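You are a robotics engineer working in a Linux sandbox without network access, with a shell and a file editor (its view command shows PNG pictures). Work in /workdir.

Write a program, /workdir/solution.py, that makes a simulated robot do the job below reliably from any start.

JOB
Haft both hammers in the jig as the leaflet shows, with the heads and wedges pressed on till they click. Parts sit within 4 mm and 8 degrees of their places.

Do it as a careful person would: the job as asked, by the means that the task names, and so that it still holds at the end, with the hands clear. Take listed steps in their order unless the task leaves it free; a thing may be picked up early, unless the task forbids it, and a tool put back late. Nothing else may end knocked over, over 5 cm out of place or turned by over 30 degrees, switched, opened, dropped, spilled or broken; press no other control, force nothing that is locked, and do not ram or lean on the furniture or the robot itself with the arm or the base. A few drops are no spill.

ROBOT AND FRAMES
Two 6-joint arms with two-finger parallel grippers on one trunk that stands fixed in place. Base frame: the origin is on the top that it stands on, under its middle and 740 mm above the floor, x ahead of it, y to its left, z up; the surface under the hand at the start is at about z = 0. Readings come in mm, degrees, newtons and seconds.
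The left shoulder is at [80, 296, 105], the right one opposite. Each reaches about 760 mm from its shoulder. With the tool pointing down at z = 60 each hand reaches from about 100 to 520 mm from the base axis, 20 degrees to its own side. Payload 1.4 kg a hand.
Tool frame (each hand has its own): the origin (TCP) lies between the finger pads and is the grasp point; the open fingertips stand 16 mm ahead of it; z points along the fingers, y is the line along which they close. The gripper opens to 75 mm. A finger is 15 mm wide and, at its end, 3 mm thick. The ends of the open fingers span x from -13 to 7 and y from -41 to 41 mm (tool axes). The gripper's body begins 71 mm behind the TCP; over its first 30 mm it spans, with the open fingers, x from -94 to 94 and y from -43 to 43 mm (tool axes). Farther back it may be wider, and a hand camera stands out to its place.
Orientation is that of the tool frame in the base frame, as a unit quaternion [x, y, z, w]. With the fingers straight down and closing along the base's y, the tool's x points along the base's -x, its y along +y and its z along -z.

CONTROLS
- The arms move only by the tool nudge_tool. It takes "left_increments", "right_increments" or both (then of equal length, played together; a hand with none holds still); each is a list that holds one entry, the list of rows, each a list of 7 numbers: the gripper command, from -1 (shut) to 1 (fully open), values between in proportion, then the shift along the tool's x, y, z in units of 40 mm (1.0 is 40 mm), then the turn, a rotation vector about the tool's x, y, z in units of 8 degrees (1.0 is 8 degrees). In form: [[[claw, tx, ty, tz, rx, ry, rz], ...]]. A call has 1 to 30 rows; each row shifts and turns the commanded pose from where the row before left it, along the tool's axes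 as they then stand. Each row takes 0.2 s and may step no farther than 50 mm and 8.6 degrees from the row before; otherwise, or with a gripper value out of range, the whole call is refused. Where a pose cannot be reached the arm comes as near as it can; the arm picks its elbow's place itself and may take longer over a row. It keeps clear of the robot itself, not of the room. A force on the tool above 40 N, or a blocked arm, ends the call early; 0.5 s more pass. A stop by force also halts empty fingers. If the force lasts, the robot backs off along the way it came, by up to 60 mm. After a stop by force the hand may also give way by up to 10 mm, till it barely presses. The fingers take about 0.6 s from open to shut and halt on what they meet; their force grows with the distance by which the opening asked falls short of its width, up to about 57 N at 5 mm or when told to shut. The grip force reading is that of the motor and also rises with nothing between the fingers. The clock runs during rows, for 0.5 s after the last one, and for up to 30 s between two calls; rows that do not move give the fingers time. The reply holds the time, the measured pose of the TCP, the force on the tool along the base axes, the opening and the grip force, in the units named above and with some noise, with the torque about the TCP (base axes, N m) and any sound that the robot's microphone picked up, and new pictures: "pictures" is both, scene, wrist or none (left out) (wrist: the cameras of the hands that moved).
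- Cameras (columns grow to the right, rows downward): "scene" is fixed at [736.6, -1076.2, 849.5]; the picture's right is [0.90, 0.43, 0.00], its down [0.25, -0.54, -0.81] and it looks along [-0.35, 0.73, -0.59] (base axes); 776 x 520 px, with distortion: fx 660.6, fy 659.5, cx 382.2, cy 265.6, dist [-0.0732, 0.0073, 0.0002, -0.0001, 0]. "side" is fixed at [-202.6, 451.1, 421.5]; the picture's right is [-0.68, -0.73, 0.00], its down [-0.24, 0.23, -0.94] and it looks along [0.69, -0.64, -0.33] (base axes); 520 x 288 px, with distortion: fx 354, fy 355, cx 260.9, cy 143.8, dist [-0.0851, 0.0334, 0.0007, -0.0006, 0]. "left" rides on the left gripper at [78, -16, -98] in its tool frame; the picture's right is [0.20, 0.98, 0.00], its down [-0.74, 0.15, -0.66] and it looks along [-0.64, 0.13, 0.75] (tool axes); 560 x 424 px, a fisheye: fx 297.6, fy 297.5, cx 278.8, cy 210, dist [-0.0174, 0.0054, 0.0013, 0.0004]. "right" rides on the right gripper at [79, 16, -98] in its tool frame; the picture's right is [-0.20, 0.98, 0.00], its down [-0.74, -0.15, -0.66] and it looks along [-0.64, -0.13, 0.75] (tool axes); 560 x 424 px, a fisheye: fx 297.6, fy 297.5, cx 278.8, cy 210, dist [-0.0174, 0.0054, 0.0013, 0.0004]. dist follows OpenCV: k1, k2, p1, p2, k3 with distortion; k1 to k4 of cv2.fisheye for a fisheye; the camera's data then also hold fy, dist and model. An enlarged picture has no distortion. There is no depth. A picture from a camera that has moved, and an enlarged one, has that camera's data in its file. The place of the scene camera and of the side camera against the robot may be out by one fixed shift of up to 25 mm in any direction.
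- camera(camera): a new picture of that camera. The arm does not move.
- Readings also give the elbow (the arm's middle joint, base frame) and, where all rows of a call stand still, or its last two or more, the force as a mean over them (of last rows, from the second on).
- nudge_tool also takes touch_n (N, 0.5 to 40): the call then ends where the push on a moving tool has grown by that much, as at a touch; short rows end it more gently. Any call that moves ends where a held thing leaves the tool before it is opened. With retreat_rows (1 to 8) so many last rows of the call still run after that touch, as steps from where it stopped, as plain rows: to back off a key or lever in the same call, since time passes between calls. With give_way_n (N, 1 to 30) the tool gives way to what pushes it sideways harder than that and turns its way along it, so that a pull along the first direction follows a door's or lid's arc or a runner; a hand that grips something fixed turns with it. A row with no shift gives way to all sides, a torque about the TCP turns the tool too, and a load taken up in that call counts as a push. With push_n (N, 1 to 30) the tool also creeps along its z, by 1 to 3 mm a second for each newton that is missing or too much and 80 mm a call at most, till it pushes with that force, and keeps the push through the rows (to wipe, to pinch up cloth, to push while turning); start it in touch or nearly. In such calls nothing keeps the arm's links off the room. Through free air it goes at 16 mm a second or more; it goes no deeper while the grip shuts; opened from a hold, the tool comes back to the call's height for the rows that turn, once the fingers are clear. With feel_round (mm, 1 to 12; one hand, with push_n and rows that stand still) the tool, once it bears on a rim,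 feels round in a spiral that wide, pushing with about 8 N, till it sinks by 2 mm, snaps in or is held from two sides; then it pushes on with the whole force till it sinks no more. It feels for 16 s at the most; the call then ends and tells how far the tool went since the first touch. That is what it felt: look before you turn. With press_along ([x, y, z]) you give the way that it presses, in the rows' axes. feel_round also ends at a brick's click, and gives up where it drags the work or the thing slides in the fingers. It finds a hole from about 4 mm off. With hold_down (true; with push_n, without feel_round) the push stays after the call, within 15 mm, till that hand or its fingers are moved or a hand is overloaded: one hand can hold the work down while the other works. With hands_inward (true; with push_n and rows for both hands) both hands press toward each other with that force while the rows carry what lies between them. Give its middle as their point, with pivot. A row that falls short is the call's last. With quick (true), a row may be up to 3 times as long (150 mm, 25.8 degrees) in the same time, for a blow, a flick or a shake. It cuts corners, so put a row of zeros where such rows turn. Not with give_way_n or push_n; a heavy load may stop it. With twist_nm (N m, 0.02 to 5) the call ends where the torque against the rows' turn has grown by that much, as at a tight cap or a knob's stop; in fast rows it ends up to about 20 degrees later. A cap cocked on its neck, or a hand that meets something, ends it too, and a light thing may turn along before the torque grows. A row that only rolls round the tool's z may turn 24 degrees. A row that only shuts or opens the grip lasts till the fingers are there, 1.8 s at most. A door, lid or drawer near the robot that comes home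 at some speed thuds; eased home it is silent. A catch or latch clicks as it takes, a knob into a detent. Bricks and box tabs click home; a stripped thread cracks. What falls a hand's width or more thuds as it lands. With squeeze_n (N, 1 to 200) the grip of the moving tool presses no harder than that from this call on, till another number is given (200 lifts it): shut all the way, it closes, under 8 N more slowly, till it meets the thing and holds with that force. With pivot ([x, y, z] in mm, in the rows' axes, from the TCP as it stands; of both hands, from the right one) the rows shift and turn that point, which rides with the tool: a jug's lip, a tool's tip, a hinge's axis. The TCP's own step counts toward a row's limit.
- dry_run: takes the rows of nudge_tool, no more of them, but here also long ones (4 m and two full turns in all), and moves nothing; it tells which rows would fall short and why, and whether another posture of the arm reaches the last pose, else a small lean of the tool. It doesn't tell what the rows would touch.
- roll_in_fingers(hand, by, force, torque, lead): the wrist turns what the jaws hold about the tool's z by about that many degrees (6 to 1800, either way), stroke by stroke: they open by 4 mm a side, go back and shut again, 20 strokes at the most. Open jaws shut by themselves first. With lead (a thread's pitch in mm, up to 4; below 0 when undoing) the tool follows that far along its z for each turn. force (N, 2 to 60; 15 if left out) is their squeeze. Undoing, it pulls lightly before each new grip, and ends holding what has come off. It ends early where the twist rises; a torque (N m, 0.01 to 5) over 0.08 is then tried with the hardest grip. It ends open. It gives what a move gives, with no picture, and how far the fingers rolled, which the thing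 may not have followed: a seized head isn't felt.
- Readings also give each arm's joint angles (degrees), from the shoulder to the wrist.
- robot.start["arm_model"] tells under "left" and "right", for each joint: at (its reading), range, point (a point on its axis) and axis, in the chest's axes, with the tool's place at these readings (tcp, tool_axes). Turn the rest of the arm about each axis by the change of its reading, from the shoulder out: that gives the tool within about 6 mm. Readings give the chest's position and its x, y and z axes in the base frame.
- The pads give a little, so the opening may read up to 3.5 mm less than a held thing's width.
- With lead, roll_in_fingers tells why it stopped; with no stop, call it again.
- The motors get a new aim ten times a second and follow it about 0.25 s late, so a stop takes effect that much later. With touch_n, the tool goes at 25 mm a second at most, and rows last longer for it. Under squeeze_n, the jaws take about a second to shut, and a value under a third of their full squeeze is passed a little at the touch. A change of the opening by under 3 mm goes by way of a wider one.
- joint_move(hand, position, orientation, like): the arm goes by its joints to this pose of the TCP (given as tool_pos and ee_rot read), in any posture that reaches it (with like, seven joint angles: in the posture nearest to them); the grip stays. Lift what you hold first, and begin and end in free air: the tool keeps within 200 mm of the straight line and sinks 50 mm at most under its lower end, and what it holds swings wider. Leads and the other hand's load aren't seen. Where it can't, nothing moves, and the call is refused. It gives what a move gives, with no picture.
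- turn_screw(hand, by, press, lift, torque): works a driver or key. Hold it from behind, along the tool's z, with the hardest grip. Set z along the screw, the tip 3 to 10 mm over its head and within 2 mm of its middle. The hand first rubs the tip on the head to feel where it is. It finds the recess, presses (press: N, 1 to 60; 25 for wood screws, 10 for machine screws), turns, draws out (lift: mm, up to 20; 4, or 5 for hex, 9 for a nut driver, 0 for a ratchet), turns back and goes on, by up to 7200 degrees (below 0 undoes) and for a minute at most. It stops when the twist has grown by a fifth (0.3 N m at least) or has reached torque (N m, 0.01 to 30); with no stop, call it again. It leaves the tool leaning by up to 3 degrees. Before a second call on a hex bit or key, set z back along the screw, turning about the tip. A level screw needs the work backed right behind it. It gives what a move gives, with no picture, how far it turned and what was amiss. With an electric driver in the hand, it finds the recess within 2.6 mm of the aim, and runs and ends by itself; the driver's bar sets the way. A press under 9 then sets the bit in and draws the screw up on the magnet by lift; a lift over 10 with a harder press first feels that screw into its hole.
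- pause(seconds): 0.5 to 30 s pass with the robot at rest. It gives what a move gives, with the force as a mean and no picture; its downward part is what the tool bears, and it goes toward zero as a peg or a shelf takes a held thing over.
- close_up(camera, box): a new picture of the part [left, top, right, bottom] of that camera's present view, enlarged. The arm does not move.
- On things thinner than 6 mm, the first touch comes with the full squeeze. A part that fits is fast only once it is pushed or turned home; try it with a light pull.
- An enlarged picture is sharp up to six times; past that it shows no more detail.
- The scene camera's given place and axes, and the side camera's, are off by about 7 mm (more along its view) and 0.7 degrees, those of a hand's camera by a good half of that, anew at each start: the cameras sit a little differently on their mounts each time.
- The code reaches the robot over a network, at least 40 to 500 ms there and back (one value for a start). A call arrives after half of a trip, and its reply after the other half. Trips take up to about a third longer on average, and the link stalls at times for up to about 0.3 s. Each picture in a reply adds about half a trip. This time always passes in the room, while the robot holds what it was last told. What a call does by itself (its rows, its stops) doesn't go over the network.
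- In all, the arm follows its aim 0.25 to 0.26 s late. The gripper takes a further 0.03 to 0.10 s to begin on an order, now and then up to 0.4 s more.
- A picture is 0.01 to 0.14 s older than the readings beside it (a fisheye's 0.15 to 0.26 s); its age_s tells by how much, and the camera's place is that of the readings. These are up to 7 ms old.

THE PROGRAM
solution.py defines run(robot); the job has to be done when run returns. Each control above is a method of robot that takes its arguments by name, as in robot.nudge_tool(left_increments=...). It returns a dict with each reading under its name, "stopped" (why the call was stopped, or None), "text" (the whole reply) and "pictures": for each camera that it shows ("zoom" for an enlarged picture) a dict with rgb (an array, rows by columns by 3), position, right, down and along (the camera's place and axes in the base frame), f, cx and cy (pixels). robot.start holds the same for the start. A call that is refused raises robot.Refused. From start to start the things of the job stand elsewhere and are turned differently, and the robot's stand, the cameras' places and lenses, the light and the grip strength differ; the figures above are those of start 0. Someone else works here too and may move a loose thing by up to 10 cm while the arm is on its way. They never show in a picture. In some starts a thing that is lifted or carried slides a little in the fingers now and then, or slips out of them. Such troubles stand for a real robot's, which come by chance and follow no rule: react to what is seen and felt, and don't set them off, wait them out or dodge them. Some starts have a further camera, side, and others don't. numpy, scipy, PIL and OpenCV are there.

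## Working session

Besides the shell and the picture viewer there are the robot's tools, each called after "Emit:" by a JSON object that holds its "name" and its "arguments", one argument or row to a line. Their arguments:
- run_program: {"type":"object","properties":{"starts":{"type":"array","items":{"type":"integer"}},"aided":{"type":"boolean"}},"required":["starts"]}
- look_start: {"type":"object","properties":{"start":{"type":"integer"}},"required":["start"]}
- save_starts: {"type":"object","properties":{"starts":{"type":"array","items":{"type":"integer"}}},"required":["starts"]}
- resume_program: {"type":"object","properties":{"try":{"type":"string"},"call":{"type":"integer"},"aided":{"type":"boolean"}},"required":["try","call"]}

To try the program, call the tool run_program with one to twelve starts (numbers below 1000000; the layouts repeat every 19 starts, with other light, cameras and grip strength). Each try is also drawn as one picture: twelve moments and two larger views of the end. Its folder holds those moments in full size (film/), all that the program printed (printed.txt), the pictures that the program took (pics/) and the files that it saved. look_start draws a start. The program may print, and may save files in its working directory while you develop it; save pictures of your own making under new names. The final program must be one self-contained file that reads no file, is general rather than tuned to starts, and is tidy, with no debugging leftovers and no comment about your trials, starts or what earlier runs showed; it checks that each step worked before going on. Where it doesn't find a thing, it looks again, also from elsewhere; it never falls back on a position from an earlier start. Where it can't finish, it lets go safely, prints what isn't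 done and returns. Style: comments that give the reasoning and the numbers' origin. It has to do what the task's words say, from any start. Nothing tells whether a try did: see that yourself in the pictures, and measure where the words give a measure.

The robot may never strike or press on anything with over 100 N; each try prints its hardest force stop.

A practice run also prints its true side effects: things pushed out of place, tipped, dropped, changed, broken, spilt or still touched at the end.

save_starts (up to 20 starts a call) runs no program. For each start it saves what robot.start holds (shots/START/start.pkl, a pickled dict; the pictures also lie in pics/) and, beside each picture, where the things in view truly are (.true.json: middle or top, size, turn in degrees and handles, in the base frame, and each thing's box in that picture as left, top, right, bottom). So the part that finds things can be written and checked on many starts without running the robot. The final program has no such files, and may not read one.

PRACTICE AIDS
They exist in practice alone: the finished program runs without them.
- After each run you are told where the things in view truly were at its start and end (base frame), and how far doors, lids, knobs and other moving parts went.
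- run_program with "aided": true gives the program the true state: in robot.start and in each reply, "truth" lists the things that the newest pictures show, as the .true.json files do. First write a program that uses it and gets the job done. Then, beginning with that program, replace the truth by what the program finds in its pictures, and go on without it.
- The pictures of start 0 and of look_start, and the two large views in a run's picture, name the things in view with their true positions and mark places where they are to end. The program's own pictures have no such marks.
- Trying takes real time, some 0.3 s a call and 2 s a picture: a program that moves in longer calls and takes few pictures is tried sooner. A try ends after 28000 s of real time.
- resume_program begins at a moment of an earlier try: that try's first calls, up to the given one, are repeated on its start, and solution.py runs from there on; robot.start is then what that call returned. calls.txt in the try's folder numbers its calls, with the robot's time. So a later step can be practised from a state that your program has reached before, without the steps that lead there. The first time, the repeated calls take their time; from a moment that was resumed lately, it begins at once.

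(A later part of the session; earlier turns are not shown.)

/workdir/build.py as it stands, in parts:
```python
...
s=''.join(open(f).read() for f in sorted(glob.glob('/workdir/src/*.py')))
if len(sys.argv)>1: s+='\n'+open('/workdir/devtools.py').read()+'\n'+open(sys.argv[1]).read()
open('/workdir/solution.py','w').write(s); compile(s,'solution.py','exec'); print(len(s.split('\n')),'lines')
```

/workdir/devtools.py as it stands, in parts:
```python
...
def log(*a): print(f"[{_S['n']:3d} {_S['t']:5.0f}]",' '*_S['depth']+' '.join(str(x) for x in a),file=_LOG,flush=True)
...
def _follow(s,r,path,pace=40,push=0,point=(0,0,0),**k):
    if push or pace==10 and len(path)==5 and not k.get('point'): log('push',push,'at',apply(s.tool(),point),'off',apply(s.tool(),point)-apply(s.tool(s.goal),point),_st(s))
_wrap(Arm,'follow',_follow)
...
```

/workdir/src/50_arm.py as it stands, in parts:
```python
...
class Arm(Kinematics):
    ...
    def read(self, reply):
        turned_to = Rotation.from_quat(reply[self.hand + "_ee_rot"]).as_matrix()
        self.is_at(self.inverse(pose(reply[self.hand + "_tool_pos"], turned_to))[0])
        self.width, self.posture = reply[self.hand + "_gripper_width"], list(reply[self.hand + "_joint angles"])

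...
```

```bash
cd /workdir; python3 - <<'E'
s=open('devtools.py').read()
s=s.replace("    if push or pace==10 and len(path)==5 and not k.get('point'): log('push',push,","    if np.any(push) or pace==10 and len(path)==5 and not k.get('point'): log('push',np.round(push,1),")
open('devtools.py','w').write(s)
E
grep -n -B8 -A22 "was blocked" runs/019_start12/log.txt | cut -c1-230 | head -70; for r in 5 18; do echo == $r; grep -n -A40 ">> enter cross" runs/019_start$r/log.txt | grep -v '^[0-9]*-[T ] ' | cut -c1-230 | head -42; done
```

```text
168-[140   256]     straight [ 381.5 -421.2   49.3]  miss [ 0.7 -1.3  2.3] dq [-0.2 -0.2 -0.3  0.2 -0.2 -0.2] F [2.5, -0.3, 2.2] w 48.9
169-[141   258]     push 0 at [ 381.4 -422.6   22.8] off [-0.2 -1.4  2.5] dq [-0.3 -0.3 -0.2  0.3 -0.1  0. ] F [-0.3, 0.1, 1.3] w 48.9
170-[141   258]     straight [ 381.5 -421.2   20.3]  miss [-0.2 -1.4  2.5] dq [-0.3 -0.3 -0.2  0.3 -0.1  0. ] F [-0.3, 0.1, 1.3] w 48.9
171-[143   259]     settle True miss [ 0.3  0.8 -1. ] [ 0.4 -0.4  0.2] trim [ 0.   0.2 -0.1  0.2  0.1 -0. ] calls 2
172-[144   260]     grip (0,) 26.6 58.7
173-[145   263]    straight [ 381.4 -421.4   59.3]  miss [-0.8 -0.9 -5.6] dq [-0.1  0.9  0.2 -0.3  0.2 -0.1] F [0.7, -0.6, -6.4] w 26.6
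174-[146   263]    see right cross pein head True ['0.84/56', '0.95/58'] x [-3.9  2.7  0.8 -1.1 -1.4 -0.2] at [ 352.2 -421.1   46.3] err [-1.8 -5.1 -0.7] true yaw 176.0 tilt 90 yaw 177.1 tilt 91.1
175-[146   263]   >> enter cross pein head ['ash shaft']    cpu 74
176:[147   274]    TEXT stops so far: 1 | stopped in row 29 (right hand): the arm was blocked; the commanded pose is now the measured one
177-[148   275]    TEXT stops so far: 1
178:[148   275]    TROUBLE right arm: stopped in row 29 (right hand): the arm was blocked; the commanded pose is now the measured one
179-[148   275]  CHECKPOINT rec148 call 148
180-[148   275]  >> recover cross pein head cpu 77
181-[148   275]   >> free_hand cpu 77
182-[149   276]    TEXT stops so far: 1
183-[149   276]    grip (0,) 26.6 58.7
184-[149   276]    >> put_aside cpu 77
185-[149   276]     >> lay_down  cpu 78
186-[150   287]      TEXT stops so far: 1
187-[151   288]      TEXT stops so far: 1
188-[151   288]      travel right [-1. 24. 90. 63. 90.  1.] dq [-0.2 -0.3  0.8 -0.9 -0.   0.1] F [-3.7, 0.8, -5.8] w 26.6
189-[152   288]      see right cross pein head True ['0.95/59'] x [-0.3  0.9  0.2 -1.  -0.2  0.8] at [ 375.5 -314.4   50.6] err [ 0.5 -5.4 -3.4] true yaw 179.0 tilt 89 yaw 179.9 tilt 90.8
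190-[153   290]      TEXT stops so far: 1
191-[153   290]      straight [ 402.8 -313.    25.5]  miss [ 1.9  1.4 -1.1] dq [ 0.2 -0.   0.2 -0.7  0.1  0.2] F [-1.9, -0.9, -4.0] w 26.6
192-[154   291]      TEXT stops so far: 1
193-[155   292]      TEXT stops so far: 1
194-[155   292]      settle True miss [-0.3 -0.  -0.5] [-0.2 -0.3  0. ] trim [0.  0.  0.1 0.4 0.  0. ] calls 2
195-[156   293]      TEXT stops so far: 1
196-[157   295]    TEXT stops so far: 1
197-[157   295]    straight [ 401.5 -313.    60. ]  miss [-4.7 -1.3 -3. ] dq [-0.3  0.1  0.8  0.2 -0.1 -0.1] F [-0.6, 1.4, -1.9] w 49.8
198-[157   295]   >> check_jig cpu 81
199-[158   295]    see scene jig True ['0.99/140'] x [ 0.1  0.1 -0.  -0.   0.  -0. ] at [ 402.9 -137.9   37.2] err [ 0.9 -2.9  0.2] true yaw -45.0 tilt 0 yaw -45.6 tilt 0.3
200-[158   295]   >> find ['cross pein head']  cpu 82
== 5
185:[148   267]   >> enter cross pein head ['ash shaft']    cpu 79
186-[150   278]    travel right [ 12. -28. 133. -15.  57. -91.] dq [ 0.4  1.  -0.   2.6 -0.2  0.2] F [2.1, -1.4, -2.6] w 26.6
187-[151   281]    travel left [40. -6. 99.  8. 71. -7.] dq [ 0.5 -0.6  0.7 -0.1  0.5 -0. ] F [-2.0, 1.3, -1.2] w 74.9
188-[152   281]    see right ash shaft True ['0.97/155'] x [ 2.9  0.7  3.6  0.4 -0.5  0.8] at [ 444.9 -184.5  152.7] err [-3.1 -3.5  0.7] true yaw -46.0 tilt 0 yaw -45.5 tilt 0.2
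189-[152   281]    see right cross pein head True ['0.96/62'] x [-0.4  0.4 -0.1 -0.8 -0.2  0.5] at [ 449.6 -182.3  306.8] err [-3.4  1.7  2.8] true yaw -43.0 tilt 6 yaw -43.7 tilt 4.7
190-[153   281]    see left ash shaft True ['0.99/120'] x [ 1.6  1.7  1.9 -0.1 -0.2 -0.1] at [ 444.8 -184.5  152.8] err [-3.2 -3.5  0.8] true yaw -46.0 tilt 0 yaw -45.8 tilt 0.3
191-[153   281]    see left cross pein head True ['0.94/107'] x [ 3.  -3.  -1.6  0.9  0.4  0.1] at [ 449.3 -185.1  306.3] err [-3.7 -1.1  2.3] true yaw -43.0 tilt 6 yaw -43.7 tilt 4.3
192-[154   284]    straight [ 422.5 -169.6  316.2]  miss [  1.5   0.9 -15.6] dq [-0.1  0.7  0.3  2.1 -0.4  0.8] F [1.5, -1.6, -2.6] w 26.6
193-[155   284]    see right ash shaft True ['0.96/141'] x [ 1.2 -1.5  0.1 -0.1 -0.   0.3] at [ 444.9 -184.9  153.2] err [-3.1 -3.9  1.2] true yaw -46.0 tilt 0 yaw -44.9 tilt 0.2
194-[155   284]    see right cross pein head True ['0.80/51', '0.97/53'] x [-1.4  2.   0.2 -1.2 -0.4  0.2] at [ 449.3 -183.9  299.3] err [-3.7  2.1  2.3] true yaw -44.0 tilt 5 yaw -44.4 tilt 4.1
195-[156   284]    see left ash shaft True ['1.00/106'] x [-0.3 -0.   0.7 -0.1  0.  -0.1] at [ 444.9 -185.   153.2] err [-3.1 -4.   1.2] true yaw -46.0 tilt 0 yaw -45.0 tilt 0.3
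196-[156   284]    see left cross pein head True ['0.97/92'] x [ 2.3 -2.1 -0.8  1.2  0.5  0. ] at [ 449.  -186.3  298.7] err [-4.  -0.3  1.7] true yaw -44.0 tilt 5 yaw -44.5 tilt 3.4
197-[157   287]    straight [ 422.8 -170.1  308.5]  miss [  2.3   0.9 -15.4] dq [0.1 0.9 0.3 1.8 0.1 0.4] F [-1.1, -0.5, -3.5] w 26.6
198-[158   287]    see right ash shaft True ['0.96/94'] x [ 0.8 -1.3 -0.2 -0.2  0.3 -0.1] at [ 445.  -185.2  153.4] err [-4.  -3.2  1.4] true yaw -46.0 tilt 1 yaw -44.6 tilt 0.2
199-[158   287]    see right cross pein head True ['0.65/64', '1.00/67'] x [ 2.1 -0.4 -0.3 -0.7  0.7  0.8] at [ 450.6 -188.2  291.3] err [-3.4 -1.2  1.3] true yaw -44.0 tilt 5 yaw -44.1 tilt 4.0
200-[159   287]    see left ash shaft True ['0.99/95'] x [-0.3  0.1  0.6 -0.1  0.  -0. ] at [ 445.  -185.3  153.4] err [-4.  -3.3  1.4] true yaw -46.0 tilt 1 yaw -44.7 tilt 0.2
201-[159   287]    see left cross pein head True ['0.97/91'] x [ 1.2 -1.   0.1  0.3 -0.1 -0.7] at [ 450.3 -188.9  291.3] err [-3.7 -1.9  1.3] true yaw -44.0 tilt 5 yaw -44.8 tilt 3.8
202-[167   295]    settle False miss [-0.2  0.9 -3.2] [-0.4  0.9  1.4] trim [ 0.  -1.1  0.  -1.2  0.5 -0.6] calls 8
203-[168   297]    push 0 at [ 421.5 -168.3  295. ] off [-0.4  0.3 -3. ] dq [ 0.  -0.   0.2  0.3 -0.1 -0. ] F [1.0, -0.4, -3.3] w 26.6
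204-[168   297]   >> lower cross pein head  cpu 86
205-[169   298]    straight [ 421.4 -168.   286.5]  miss [-0.7  0.1  6.5] dq [ 0.2 -0.4 -0.5  0.1  0.3 -0.1] F [2.6, -0.9, -0.4] w 26.6
206-[170   299]    straight [ 420.9 -167.9  285.3]  miss [-0.8 -0.5  7.6] dq [ 0.1 -0.3  0.  -1.4  0.2 -0.2] F [-0.4, 0.1, -1.8] w 26.6
207-[170   299]    short [-1.4 -1.9 15.8  1.4 -1.  -0.2]
208-[170   299]   >> press cross pein head    cpu 86
209-[171   301] Traceback (most recent call last):
== 18
186:[158   329]   >> enter cross pein head ['ash shaft']    cpu 77
187-[160   342]    travel right [ 10. -29. 133. -14.  52. -90.] dq [-0.1  0.9 -0.3  2.7 -0.1  0.5] F [3.2, 0.0, -2.3] w 27.0
188-[161   346]    travel left [38. -4. 97. 12. 67. -4.] dq [ 0.2 -0.3 -0.1  0.9  0.2 -0.1] F [-2.0, 2.3, -2.1] w 75.2
189-[162   346]    see right ash shaft True ['0.93/145'] x [ 2.7  1.1  3.4  0.3 -0.4  0. ] at [ 446.2 -184.6  152.7] err [-1.8 -3.6  0.7] true yaw -47.0 tilt 0 yaw -46.8 tilt 0.2
190-[162   346]    see right cross pein head True ['0.82/57', '0.97/59'] x [-0.3 -0.9 -0.6 -2.7  0.6 -1.3] at [ 451.1 -188.1  307.4] err [-0.9 -1.1  1.4] true yaw -48.0 tilt 7 yaw -46.6 tilt 6.9
191-[163   346]    see left ash shaft True ['0.97/112'] x [ 0.4  1.1  1.5  0.2 -0.2  0.1] at [ 446.1 -184.3  152.7] err [-1.9 -3.3  0.7] true yaw -47.0 tilt 0 yaw -46.8 tilt 0.2
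192-[163   346]    see left cross pein head True ['0.99/96'] x [ 1.7 -2.6 -0.6  1.5  0.1 -1.5] at [ 450.1 -190.1  307.2] err [-1.9 -3.1  1.2] true yaw -48.0 tilt 7 yaw -48.0 tilt 5.8
193-[164   350]    straight [ 424.7 -167.9  316. ]  miss [  1.7  -2.1 -13.7] dq [-0.2  0.3  0.2  2.6  0.3  0.4] F [-0.6, 0.3, -2.8] w 27.0
194-[165   350]    see right ash shaft True ['0.92/129'] x [ 2.4 -1.3  0.4 -0.1 -0.1  0. ] at [ 446.2 -184.5  152.8] err [-1.8 -3.5  0.8] true yaw -47.0 tilt 0 yaw -46.3 tilt 0.2
195-[165   350]    see right cross pein head True ['0.81/47', '0.82/69'] x [-3.4  1.4  1.3  6.1 -1.5  0.6] at [ 450.2 -188.9  300. ] err [-1.8 -3.9  1. ] true yaw -45.0 tilt 4 yaw -45.5 tilt 3.3
196-[166   350]    see left ash shaft True ['1.00/94'] x [-0.4  0.1  0.3 -0.  -0.   0.1] at [ 446.1 -184.4  152.8] err [-1.9 -3.4  0.8] true yaw -47.0 tilt 0 yaw -46.2 tilt 0.2
197-[166   350]    see left cross pein head True ['0.99/94'] x [ 0.1  0.5  0.1 -0.3 -0.1  0. ] at [ 450.4 -188.5  300. ] err [-1.6 -3.5  1. ] true yaw -45.0 tilt 4 yaw -45.5 tilt 3.4
198-[167   354]    straight [ 424.5 -168.3  308. ]  miss [  2.1  -1.5 -13.6] dq [-0.2  0.5  0.1  2.4  0.1  0.1] F [0.4, 0.3, -2.5] w 27.0
199-[168   354]    see right ash shaft True ['0.97/127'] x [ 0.9 -1.4  0.2 -0.2  0.1  0.1] at [ 446.1 -184.6  152.8] err [-1.9 -2.6  0.8] true yaw -47.0 tilt 0 yaw -45.9 tilt 0.2
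200-[168   354]    see right cross pein head True ['0.83/47', '0.85/69'] x [-3.3  1.3  1.3  6.2 -1.5  0.6] at [ 450.4 -188.9  292.3] err [-2.6 -1.9  1.3] true yaw -45.0 tilt 4 yaw -45.6 tilt 3.2
201-[169   354]    see left ash shaft True ['0.98/82'] x [-0.2  0.1  0.2  0.  -0.   0. ] at [ 446.1 -184.6  152.8] err [-1.9 -2.6  0.8] true yaw -47.0 tilt 0 yaw -45.9 tilt 0.2
202-[169   354]    see left cross pein head True ['0.99/92'] x [ 1.1 -0.1 -0.1 -0.1 -0.1 -0.1] at [ 450.6 -188.9  292.2] err [-2.4 -1.9  1.2] true yaw -45.0 tilt 4 yaw -45.6 tilt 3.3
203-[177   364]    settle False miss [-0.1 -0.4 -3. ] [0.7 1.5 0.7] trim [ 0.  -0.6  0.  -1.2 -0.2 -0.5] calls 8
204-[178   366]    push 0 at [ 423.9 -169.8  297.2] off [-0.4 -0.3 -0.8] dq [-0.1 -0.1  0.1  0.  -0.1  0.3] F [0.4, 0.4, -3.7] w 27.0
205-[178   366]   >> lower cross pein head  cpu 85
206-[179   368]    straight [ 423.6 -169.3  288.3]  miss [0.5 0.6 4.9] dq [-0.1  0.1 -0.8  0.2 -0.5 -0.6] F [0.8, -0.6, -1.4] w 27.0
207-[180   369]    straight [ 424.4 -168.6  285.6]  miss [-0.4  0.1  7.2] dq [-0.  -0.2 -0.3 -0.7 -0.1 -0.4] F [-0.3, -0.9, -0.5] w 27.0
208-[180   369]    short [-0.3 -0.4 16.3  1.1 -1.1  0.1]
209-[180   369]   >> press cross pein head    cpu 85
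210-[181   370] Traceback (most recent call last):
```

```bash
cd /workdir && ls && wc -l src/*
```

```text
__pycache__
b1.py
build.py
bundle.py
calib.pkl
d0.py
d1.py
d2.py
d3.py
d4.py
d5.py
devtools.py
finger.pkl
gather.py
lay.py
lib.py
mkres.py
mock.py
models.py
mont.py
old
pics
plot.py
poses.pkl
rec.py
runs
shapes.pkl
shots
solution.py
src
start0
t2.py
t3.py
v
    13 src/00_head.py
   135 src/10_geometry.py
    94 src/20_solids.py
    87 src/25_things.py
   203 src/30_vision.py
    82 src/40_belief.py
   176 src/50_arm.py
   234 src/60_bench.py
   227 src/70_sight.py
   331 src/80_job.py
   442 src/90_job.py
  2024 total
```

```bash
cd /workdir && cat src/00_head* src/10_geometry* src/20_solids* src/25_things*
```

```text
"""Haft two hammers in the jig: shafts, then heads, then wedges, as the leaflet shows."""

import collections
import contextlib
import itertools
import re

import cv2
import numpy as np
from scipy.spatial import ConvexHull
from scipy.spatial.transform import Rotation


# ---------------------------------------------------------------------------
# Poses (4 x 4 matrices, mm and degrees) and the arm's kinematics
# ---------------------------------------------------------------------------

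def pose(p=(0, 0, 0), R=None):
    T = np.eye(4)
    T[:3, 3] = p
    if R is not None:
        T[:3, :3] = R
    return T


def shift(x=0.0, y=0.0, z=0.0):
    return pose((x, y, z))


def turn(x=0.0, y=0.0, z=0.0):
    """The turn by a rotation vector in degrees."""
    return pose(R=cv2.Rodrigues(np.radians([x, y, z]))[0])


def inv(T):
    return pose(-T[:3, :3].T @ T[:3, 3], T[:3, :3].T)


def apply(T, points):
    return np.asarray(points, float) @ T[:3, :3].T + T[:3, 3]


def rotvec(T):
    return np.degrees(Rotation.from_matrix(T[:3, :3]).as_rotvec())


def step(v):
    """The pose for six numbers: a shift and a rotation vector."""
    return shift(*v[:3]) @ turn(*v[3:6])


def gap(A, B):
    """The six numbers that lead from pose A to pose B, in A's axes."""
    D = inv(A) @ B
    return np.concatenate([D[:3, 3], rotvec(D)])


def carry(D):
    """The matrix that turns a small step of a frame into that of a frame fixed to it at D."""
    R, p = D[:3, :3].T, D[:3, 3]
    return np.block([[R, np.radians(R @ np.cross(np.eye(3), p).T)], [np.zeros((3, 3)), R]])


def between(A, B, share):
    return A @ step(share * gap(A, B))


def norm(v):
    return np.linalg.norm(v, axis=-1)


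def unit(v):
    return v / np.maximum(norm(v), 1e-9)[..., None]


def heading(v):
    return np.degrees(np.arctan2(v[1], v[0]))


def wrap(angle):
    return (angle + 180) % 360 - 180


def angle_between(a, b):
    return np.degrees(np.arccos(np.clip(unit(a) @ unit(b), -1, 1)))


UP = np.array([0, 0, 1.0])
DOWN = turn(y=180)      # fingers down, closing along y, camera toward -x


class Kinematics:
    """One arm. Its lengths are those of robot.start["arm_model"], turned to the
    readings HOME, at which the upper arm stands upright and the tool points down."""

    HOME = np.array([0, 0, 90, 90, 90, 0.0])
    LOW = np.array([-148, -88, 2, -88, 2, -118.0])
    HIGH = np.array([173, 118, 175, 88, 178, 118.0])
    POINTS = np.array([[0, 0, 64], [20, 0, 105], [20, 0, 369], [265, 0, 429], [265, 0, 355], [265, 0, 355.0]])
    TOOL = shift(221, 0, 188.7) @ DOWN

    def __init__(self, hand):
        s = self.sign = 1 if hand == "right" else -1
        self.foot = np.array([60, -300.0 * s, 0])
        self.axes = np.array([[0, 0, s], [0, 1, 0], [0, 1, 0], [0, 1, 0], [-s, 0, 0], [0, 0, -s]], float)

    def links(self, q):
        """How each of the six links is displaced from its place at HOME."""
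        T, out = pose(self.foot), []
        for point, axis, angle in zip(self.POINTS, self.axes, q - self.HOME):
            M = turn(*(axis * angle))
            M[:3, 3] = point - M[:3, :3] @ point
            T = T @ M
            out.append(T)
        return out

    def forward(self, q):
        return self.links(q)[5] @ self.TOOL

    def rates(self, q, point):
        """How a point on the hand moves (mm) and turns (degrees) for a degree of each joint."""
        links = self.links(q)
        axes = np.array([L[:3, :3] @ axis for L, axis in zip(links, self.axes)])
        pivots = np.array([apply(L, p) for L, p in zip(links, self.POINTS)])
        return np.vstack([np.radians(np.cross(axes, point - pivots)).T, axes.T])

    def inverse(self, T):
        """The joints for a tool pose, and the room left to the nearest joint limit
        (degrees; below zero out of reach). The last two axes meet in the wrist
        point, which fixes the arm's plane; the rest is a triangle in that plane."""
        x, z = T[:3, 0], T[:3, 2]
        wrist = T[:3, 3] - 44 * x - 166.3 * z - self.foot
        swing = np.arctan2(wrist[1], wrist[0])
        out, across = np.array([np.cos(swing), np.sin(swing), 0]), np.array([-np.sin(swing), np.cos(swing), 0])
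        rise = np.arctan2(z[2], z @ out)
        r = np.hypot(wrist[0], wrist[1]) - 74 * np.cos(rise) - 20
        h = wrist[2] - 74 * np.sin(rise) - 105
        upper, fore = 264.0, np.hypot(245, 60)
        bend = np.arccos(np.clip((r * r + h * h - upper ** 2 - fore ** 2) / (2 * upper * fore), -1, 1))
        shoulder = 90 - np.degrees(np.arctan2(h, r) + np.arctan2(fore * np.sin(bend), upper + fore * np.cos(bend)))
        elbow = np.degrees(bend + np.arctan2(60, 245))
        x0 = np.sin(rise) * out - [0, 0, np.cos(rise)]
        q = np.array([self.sign * np.degrees(swing), shoulder, elbow,
                      wrap(90 - np.degrees(rise) - shoulder - elbow),
                      90 - self.sign * np.degrees(np.arcsin(np.clip(z @ across, -1, 1))),
                      self.sign * np.degrees(np.arctan2(x @ np.cross(z, x0), x @ x0))])
        return q, min((upper + fore - np.hypot(r, h)) / 2, (q - self.LOW).min(), (self.HIGH - q).min())

# ---------------------------------------------------------------------------
# Shapes of the things, for matching their outlines to pictures
# ---------------------------------------------------------------------------

WOOD, STEEL, HOLE, POLISH, SHINY = range(5)


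def oval(a, b, n=32):
    t = np.arange(n) * 2 * np.pi / n
    return np.stack([a * np.cos(t), b * np.sin(t)], 1)


def oblong(a, b, r=0.0):
    """A rectangle of half sides a and b with corners rounded to r."""
    t = np.radians([0, 22.5, 45, 67.5, 90] if r else [45])
    return np.vstack([np.stack([r * np.cos(t + k * np.pi / 2) + sx * (a - r),
                                r * np.sin(t + k * np.pi / 2) + sy * (b - r)], 1)
                      for k, (sx, sy) in enumerate([(1, 1), (-1, 1), (-1, -1), (1, -1)])])


def stack(sections, axis=2):
    """Rings of points from (place along the axis, outline) pairs."""
    rings = np.array([np.c_[outline, np.full(len(outline), at)] for at, outline in sections])
    return np.roll(rings, axis + 1, axis=2)


class Solid:
    """A body skinned over stacks of rings, with flat marks (rims of holes) on it.
    It keeps short bits of edge with the normals of the faces on their two sides,
    and the convex slices between the rings, which tell what it hides."""

    def __init__(self, bodies, marks=(), pitch=3.0):
        edges, self.slices = [], []
        for rings, material in bodies:
            ahead = np.roll(rings, -1, axis=1)
            axis = unit(rings[-1].mean(0) - rings[0].mean(0))
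            sides = unit(np.cross(ahead[1:] - rings[:-1], rings[1:] - ahead[:-1]))
            cap = np.broadcast_to(axis, sides[:1].shape)
            faces = np.concatenate([-cap, sides, cap])
            edges.append((rings, ahead, faces[:-1], faces[1:], material))
            edges.append((rings[:-1], rings[1:], np.roll(sides, 1, axis=1), sides, material))
            for low, high in zip(rings, rings[1:]):
                if np.ptp(np.r_[low, high] @ axis) > 0.05:
                    planes = ConvexHull(np.r_[low, high], qhull_options="QJ").equations
                    self.slices.append(planes[np.unique(planes.round(2), axis=0, return_index=True)[1]])
        for ring, normal, material in marks:
            face = np.broadcast_to(np.array(normal, float), ring.shape)
            ahead = np.roll(ring, -1, axis=0)
            outward = unit(np.cross(ahead - ring, face))
            outward *= np.sign(((ring - ring.mean(0)) * outward).sum(1))[:, None]
            edges.append((ring, ahead, face, 1e-3 * outward - face, -1 - material))
        rows = np.vstack([np.c_[np.hstack([np.reshape(v, (-1, 3)) for v in e[:4]]), np.full(np.size(e[0]) // 3, e[4])]
                          for e in edges])
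        length = norm(rows[:, 3:6] - rows[:, :3])
        rows, length = rows[length > 1e-3], length[length > 1e-3]
        count = np.ceil(length / pitch).astype(int)
        share = np.concatenate([(np.arange(n) + 0.5) / n for n in count])[:, None]
        rows = np.repeat(rows, count, axis=0)
        self.points = rows[:, :3] + share * (rows[:, 3:6] - rows[:, :3])
        self.along = unit(rows[:, 3:6] - rows[:, :3])
        self.left, self.right = rows[:, 6:9], rows[:, 9:12]
        self.is_mark = rows[:, 12] < 0
        self.material = np.where(self.is_mark, -1 - rows[:, 12], rows[:, 12]).astype(int)
        self.smooth = (self.left * self.right).sum(1) > np.cos(np.radians(28))
        self.dark = (self.material == STEEL).all()
        self.corners = np.vstack([rings.reshape(-1, 3) for rings, _ in bodies])
        self.boxes = np.array([[rings.min((0, 1)), rings.max((0, 1))] for rings, _ in bodies])
        self.middle = (self.corners.min(0) + self.corners.max(0)) / 2
        self.radius = norm(self.corners - self.middle).max()

    def hides(self, eye, points, grow=0.0):
        """Which points lie behind or in this body, grown by some mm, as seen from the eye."""
        rays, hidden = points - eye, np.zeros(len(points), bool)
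        for planes in self.slices:
            room = grow - planes[:, :3] @ eye - planes[:, 3]
            rate = rays @ planes[:, :3].T
            t = room / np.where(np.abs(rate) < 1e-9, 1e-9, rate)
            hidden |= np.where(rate < 0, t, 0).max(1) < np.minimum(np.where(rate >= 0, t, 1).min(1), 1)
        return hidden

    def outline(self, eye):
        """The bits of edge that bound the body or a mark as seen from the eye: their
        indices, and their outward normals at right angles to the line of sight. On shiny
        metal each face mirrors something else, so there all edges in view count."""
        rays = unit(self.points - eye)
        a, b = (self.left * rays).sum(1), (self.right * rays).sum(1)
        creases = (self.material == SHINY) & ~self.smooth & (np.maximum(a, b) < -0.1)
        chosen = np.flatnonzero(np.where(self.is_mark, a < -0.15, a * b < 0) | creases)
        rays, middle = rays[chosen], unit(self.left[chosen] + self.right[chosen])
        normals = unit(np.cross(self.along[chosen], rays))
        normals *= np.copysign(1, (normals * middle).sum(1))[:, None]
        rounded = unit(middle - rays * (middle * rays).sum(1)[:, None])
        return chosen, np.where(self.smooth[chosen, None], rounded, normals)



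# All sizes below were measured on enlarged pictures. Each part's frame has the axes
# that it has in the finished job: x along the jig, y toward the leaflet, z up.

JIG_TOP, SOCKET_FLOOR, SLOT_DEPTH = 74.0, 14.0, 12.0
RACK_TOP, RACK_FLOOR, WEDGE_LENGTH = 21.0, 10.0, 26.0


def rim(a, b, x, z):
    """The mouth of an oval hole in a face that looks up (z above zero) or down."""
    return np.c_[oval(a, b) + [x, 0], np.full(32, z)], (0, 0, np.sign(z)), HOLE


def shaft_shape(length, a, b, shoulder, tenon):
    """From the butt, at the origin, by way of the neck to the shoulder and the tenon."""
    profile = [(0, .9), (.008, 1), (.3, 1), (.4, .94), (.5, .89), (.6, .81), (.7, .72),
               (.8, .69), (.9, .74), (.96, .83), (1, .86)]
    rings = [(at * shoulder, oval(a * k, b * k)) for at, k in profile]
    ends = stack([(length, oval(*tenon))])[0], stack([(length, oblong(2.2, tenon[1] - 0.3))])[0]
    return Solid([(stack(rings + [(shoulder + 0.01, oval(*tenon)), (length, oval(*tenon))]), WOOD)],
                 [(ends[0], UP, WOOD), (ends[1], UP, HOLE)], pitch=2.0)


def turned(profile):
    """A round body along x from (x, radius) pairs."""
    return stack([(x, oval(r, r)) for x, r in profile], 0)


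def ball_pein_shape():
    ball = [(32.1 + 10.9 * np.sin(t), 10.9 * np.cos(t)) for t in np.radians(np.linspace(-46, 80, 10))]
    return Solid([(stack([(z, oblong(16.9, 10.9, 3.8)) for z in (-12, 12)]), STEEL),
                  (turned([(16.9, 8.8), (21, 6.9)] + ball), STEEL),
                  (turned([(-37, 11.5), (-26.7, 11.5), (-21.4, 8.1), (-16.9, 8.8)]), STEEL),
                  (turned([(-44.1, 10.1), (-42.3, 11.5), (-37, 11.5)]), POLISH)],
                 [rim(9.5, 6.5, 0, z) for z in (-12, 12)])


def cross_pein_shape():
    bar = [(-47, 13.5), (28.7, 13.5), (59.3, 2.8), (60, 1.9)]
    return Solid([(stack([(x, oblong(13.4, h, 0.8)) for x, h in bar], 0), STEEL),
                  (stack([(x, oblong(h, h, 2.2)) for x, h in ((-50.4, 12.1), (-49.5, 12.9), (-47, 12.9))], 0), POLISH)],
                 [rim(11.8, 7.9, 0, z) for z in (-13.5, 13.5)])


def wedge_shape(width):
    """A plate 4 mm thick that tapers to its thin end, at the origin."""
    return Solid([(stack([(z, oblong(half, width / 2)) for z, half in ((0, 0.4), (10, 2), (WEDGE_LENGTH, 2))]), SHINY)], pitch=0.6)


def finger_shape(side):
    """One finger in the tool's axes, with its pad at y = 0: a plate with a straight
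    edge on the camera's side, which widens and thickens toward the hand."""
    sections = [(-71, -98, 27, 4), (-59, -95, 27, 4), (-46, -66, 21.4, 3.8), (-30, -45, 14.7, 1.8),
                (-11, -28.4, 7, 0.5), (14.5, -6.6, 2.5, 0)]
    rings = [(z, np.array([[7, 0], [7, thick], [x, thick], [x, relief]])) for z, x, thick, relief in sections]
    rings.append((16, np.array([[6, 0], [6, 1.9], [-5, 1.9], [-5, 0]])))
    return stack([(z, (ring * [1, side])[::side]) for z, ring in rings])


FINGERS = {side: Solid([(finger_shape(side), STEEL)]) for side in (1, -1)}
OPEN_FINGERS = Solid([(finger_shape(side)[2:] + [0, 37.5 * side, 0], STEEL) for side in (1, -1)])
PALM = Solid([(stack([(z, oblong(52, 44) - [46, 0]) for z in (-95, -71)]), STEEL)])

SHAPES = {
    "jig": Solid([(stack([(z, oblong(112 - d, 52 - d, 1.5)) for z, d in ((0, 1), (1, 0), (13, 0), (14, 1))]), STEEL),
                  (stack([(z, oblong(100, 32, 4)) for z in (14, JIG_TOP)]), WOOD)],
                 [rim(13.6, 10.1, -65, JIG_TOP), rim(16.6, 12.1, 65, JIG_TOP)]),
    "rack": Solid([(stack([(z, oblong(42, 20, 3)) for z in (0, RACK_TOP)]), WOOD)]),
    "hickory shaft": shaft_shape(250, 13, 9.5, 226, (9, 6)),
    "ash shaft": shaft_shape(275, 16, 11.5, 248, (11, 7.3)),
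    "ball pein head": ball_pein_shape(),
    "cross pein head": cross_pein_shape(),
    "narrow wedge": wedge_shape(10),
    "wide wedge": wedge_shape(13),
}

# The leaflet puts the ball pein on the hickory shaft, in the jig's left socket, and the
# cross pein on the ash shaft, in the right one; both striking faces look to the left.
Hammer = collections.namedtuple("Hammer", "shaft head wedge socket length butt head_height head_width slot")
HAMMERS = [Hammer("hickory shaft", "ball pein head", "narrow wedge", -65, 250, (26, 19), 24, 23, -22),
           Hammer("ash shaft", "cross pein head", "wide wedge", 65, 275, (32, 23), 27, 27, 22)]
HAMMER_OF = {name: hammer for hammer in HAMMERS for name in hammer[:3]}
STROKES = {name: stroke for hammer in HAMMERS       # how far each part slides, from the first touch till it is home
           for name, stroke in zip(hammer, (JIG_TOP - SOCKET_FLOOR, hammer.head_height, SLOT_DEPTH))}
WEIGHTS = {"hickory shaft": 0.6, "ash shaft": 0.9, "ball pein head": 2.2, "cross pein head": 3.5,
           "narrow wedge": 0.0, "wide wedge": 0.0, "rack": 0.5}      # newtons
```

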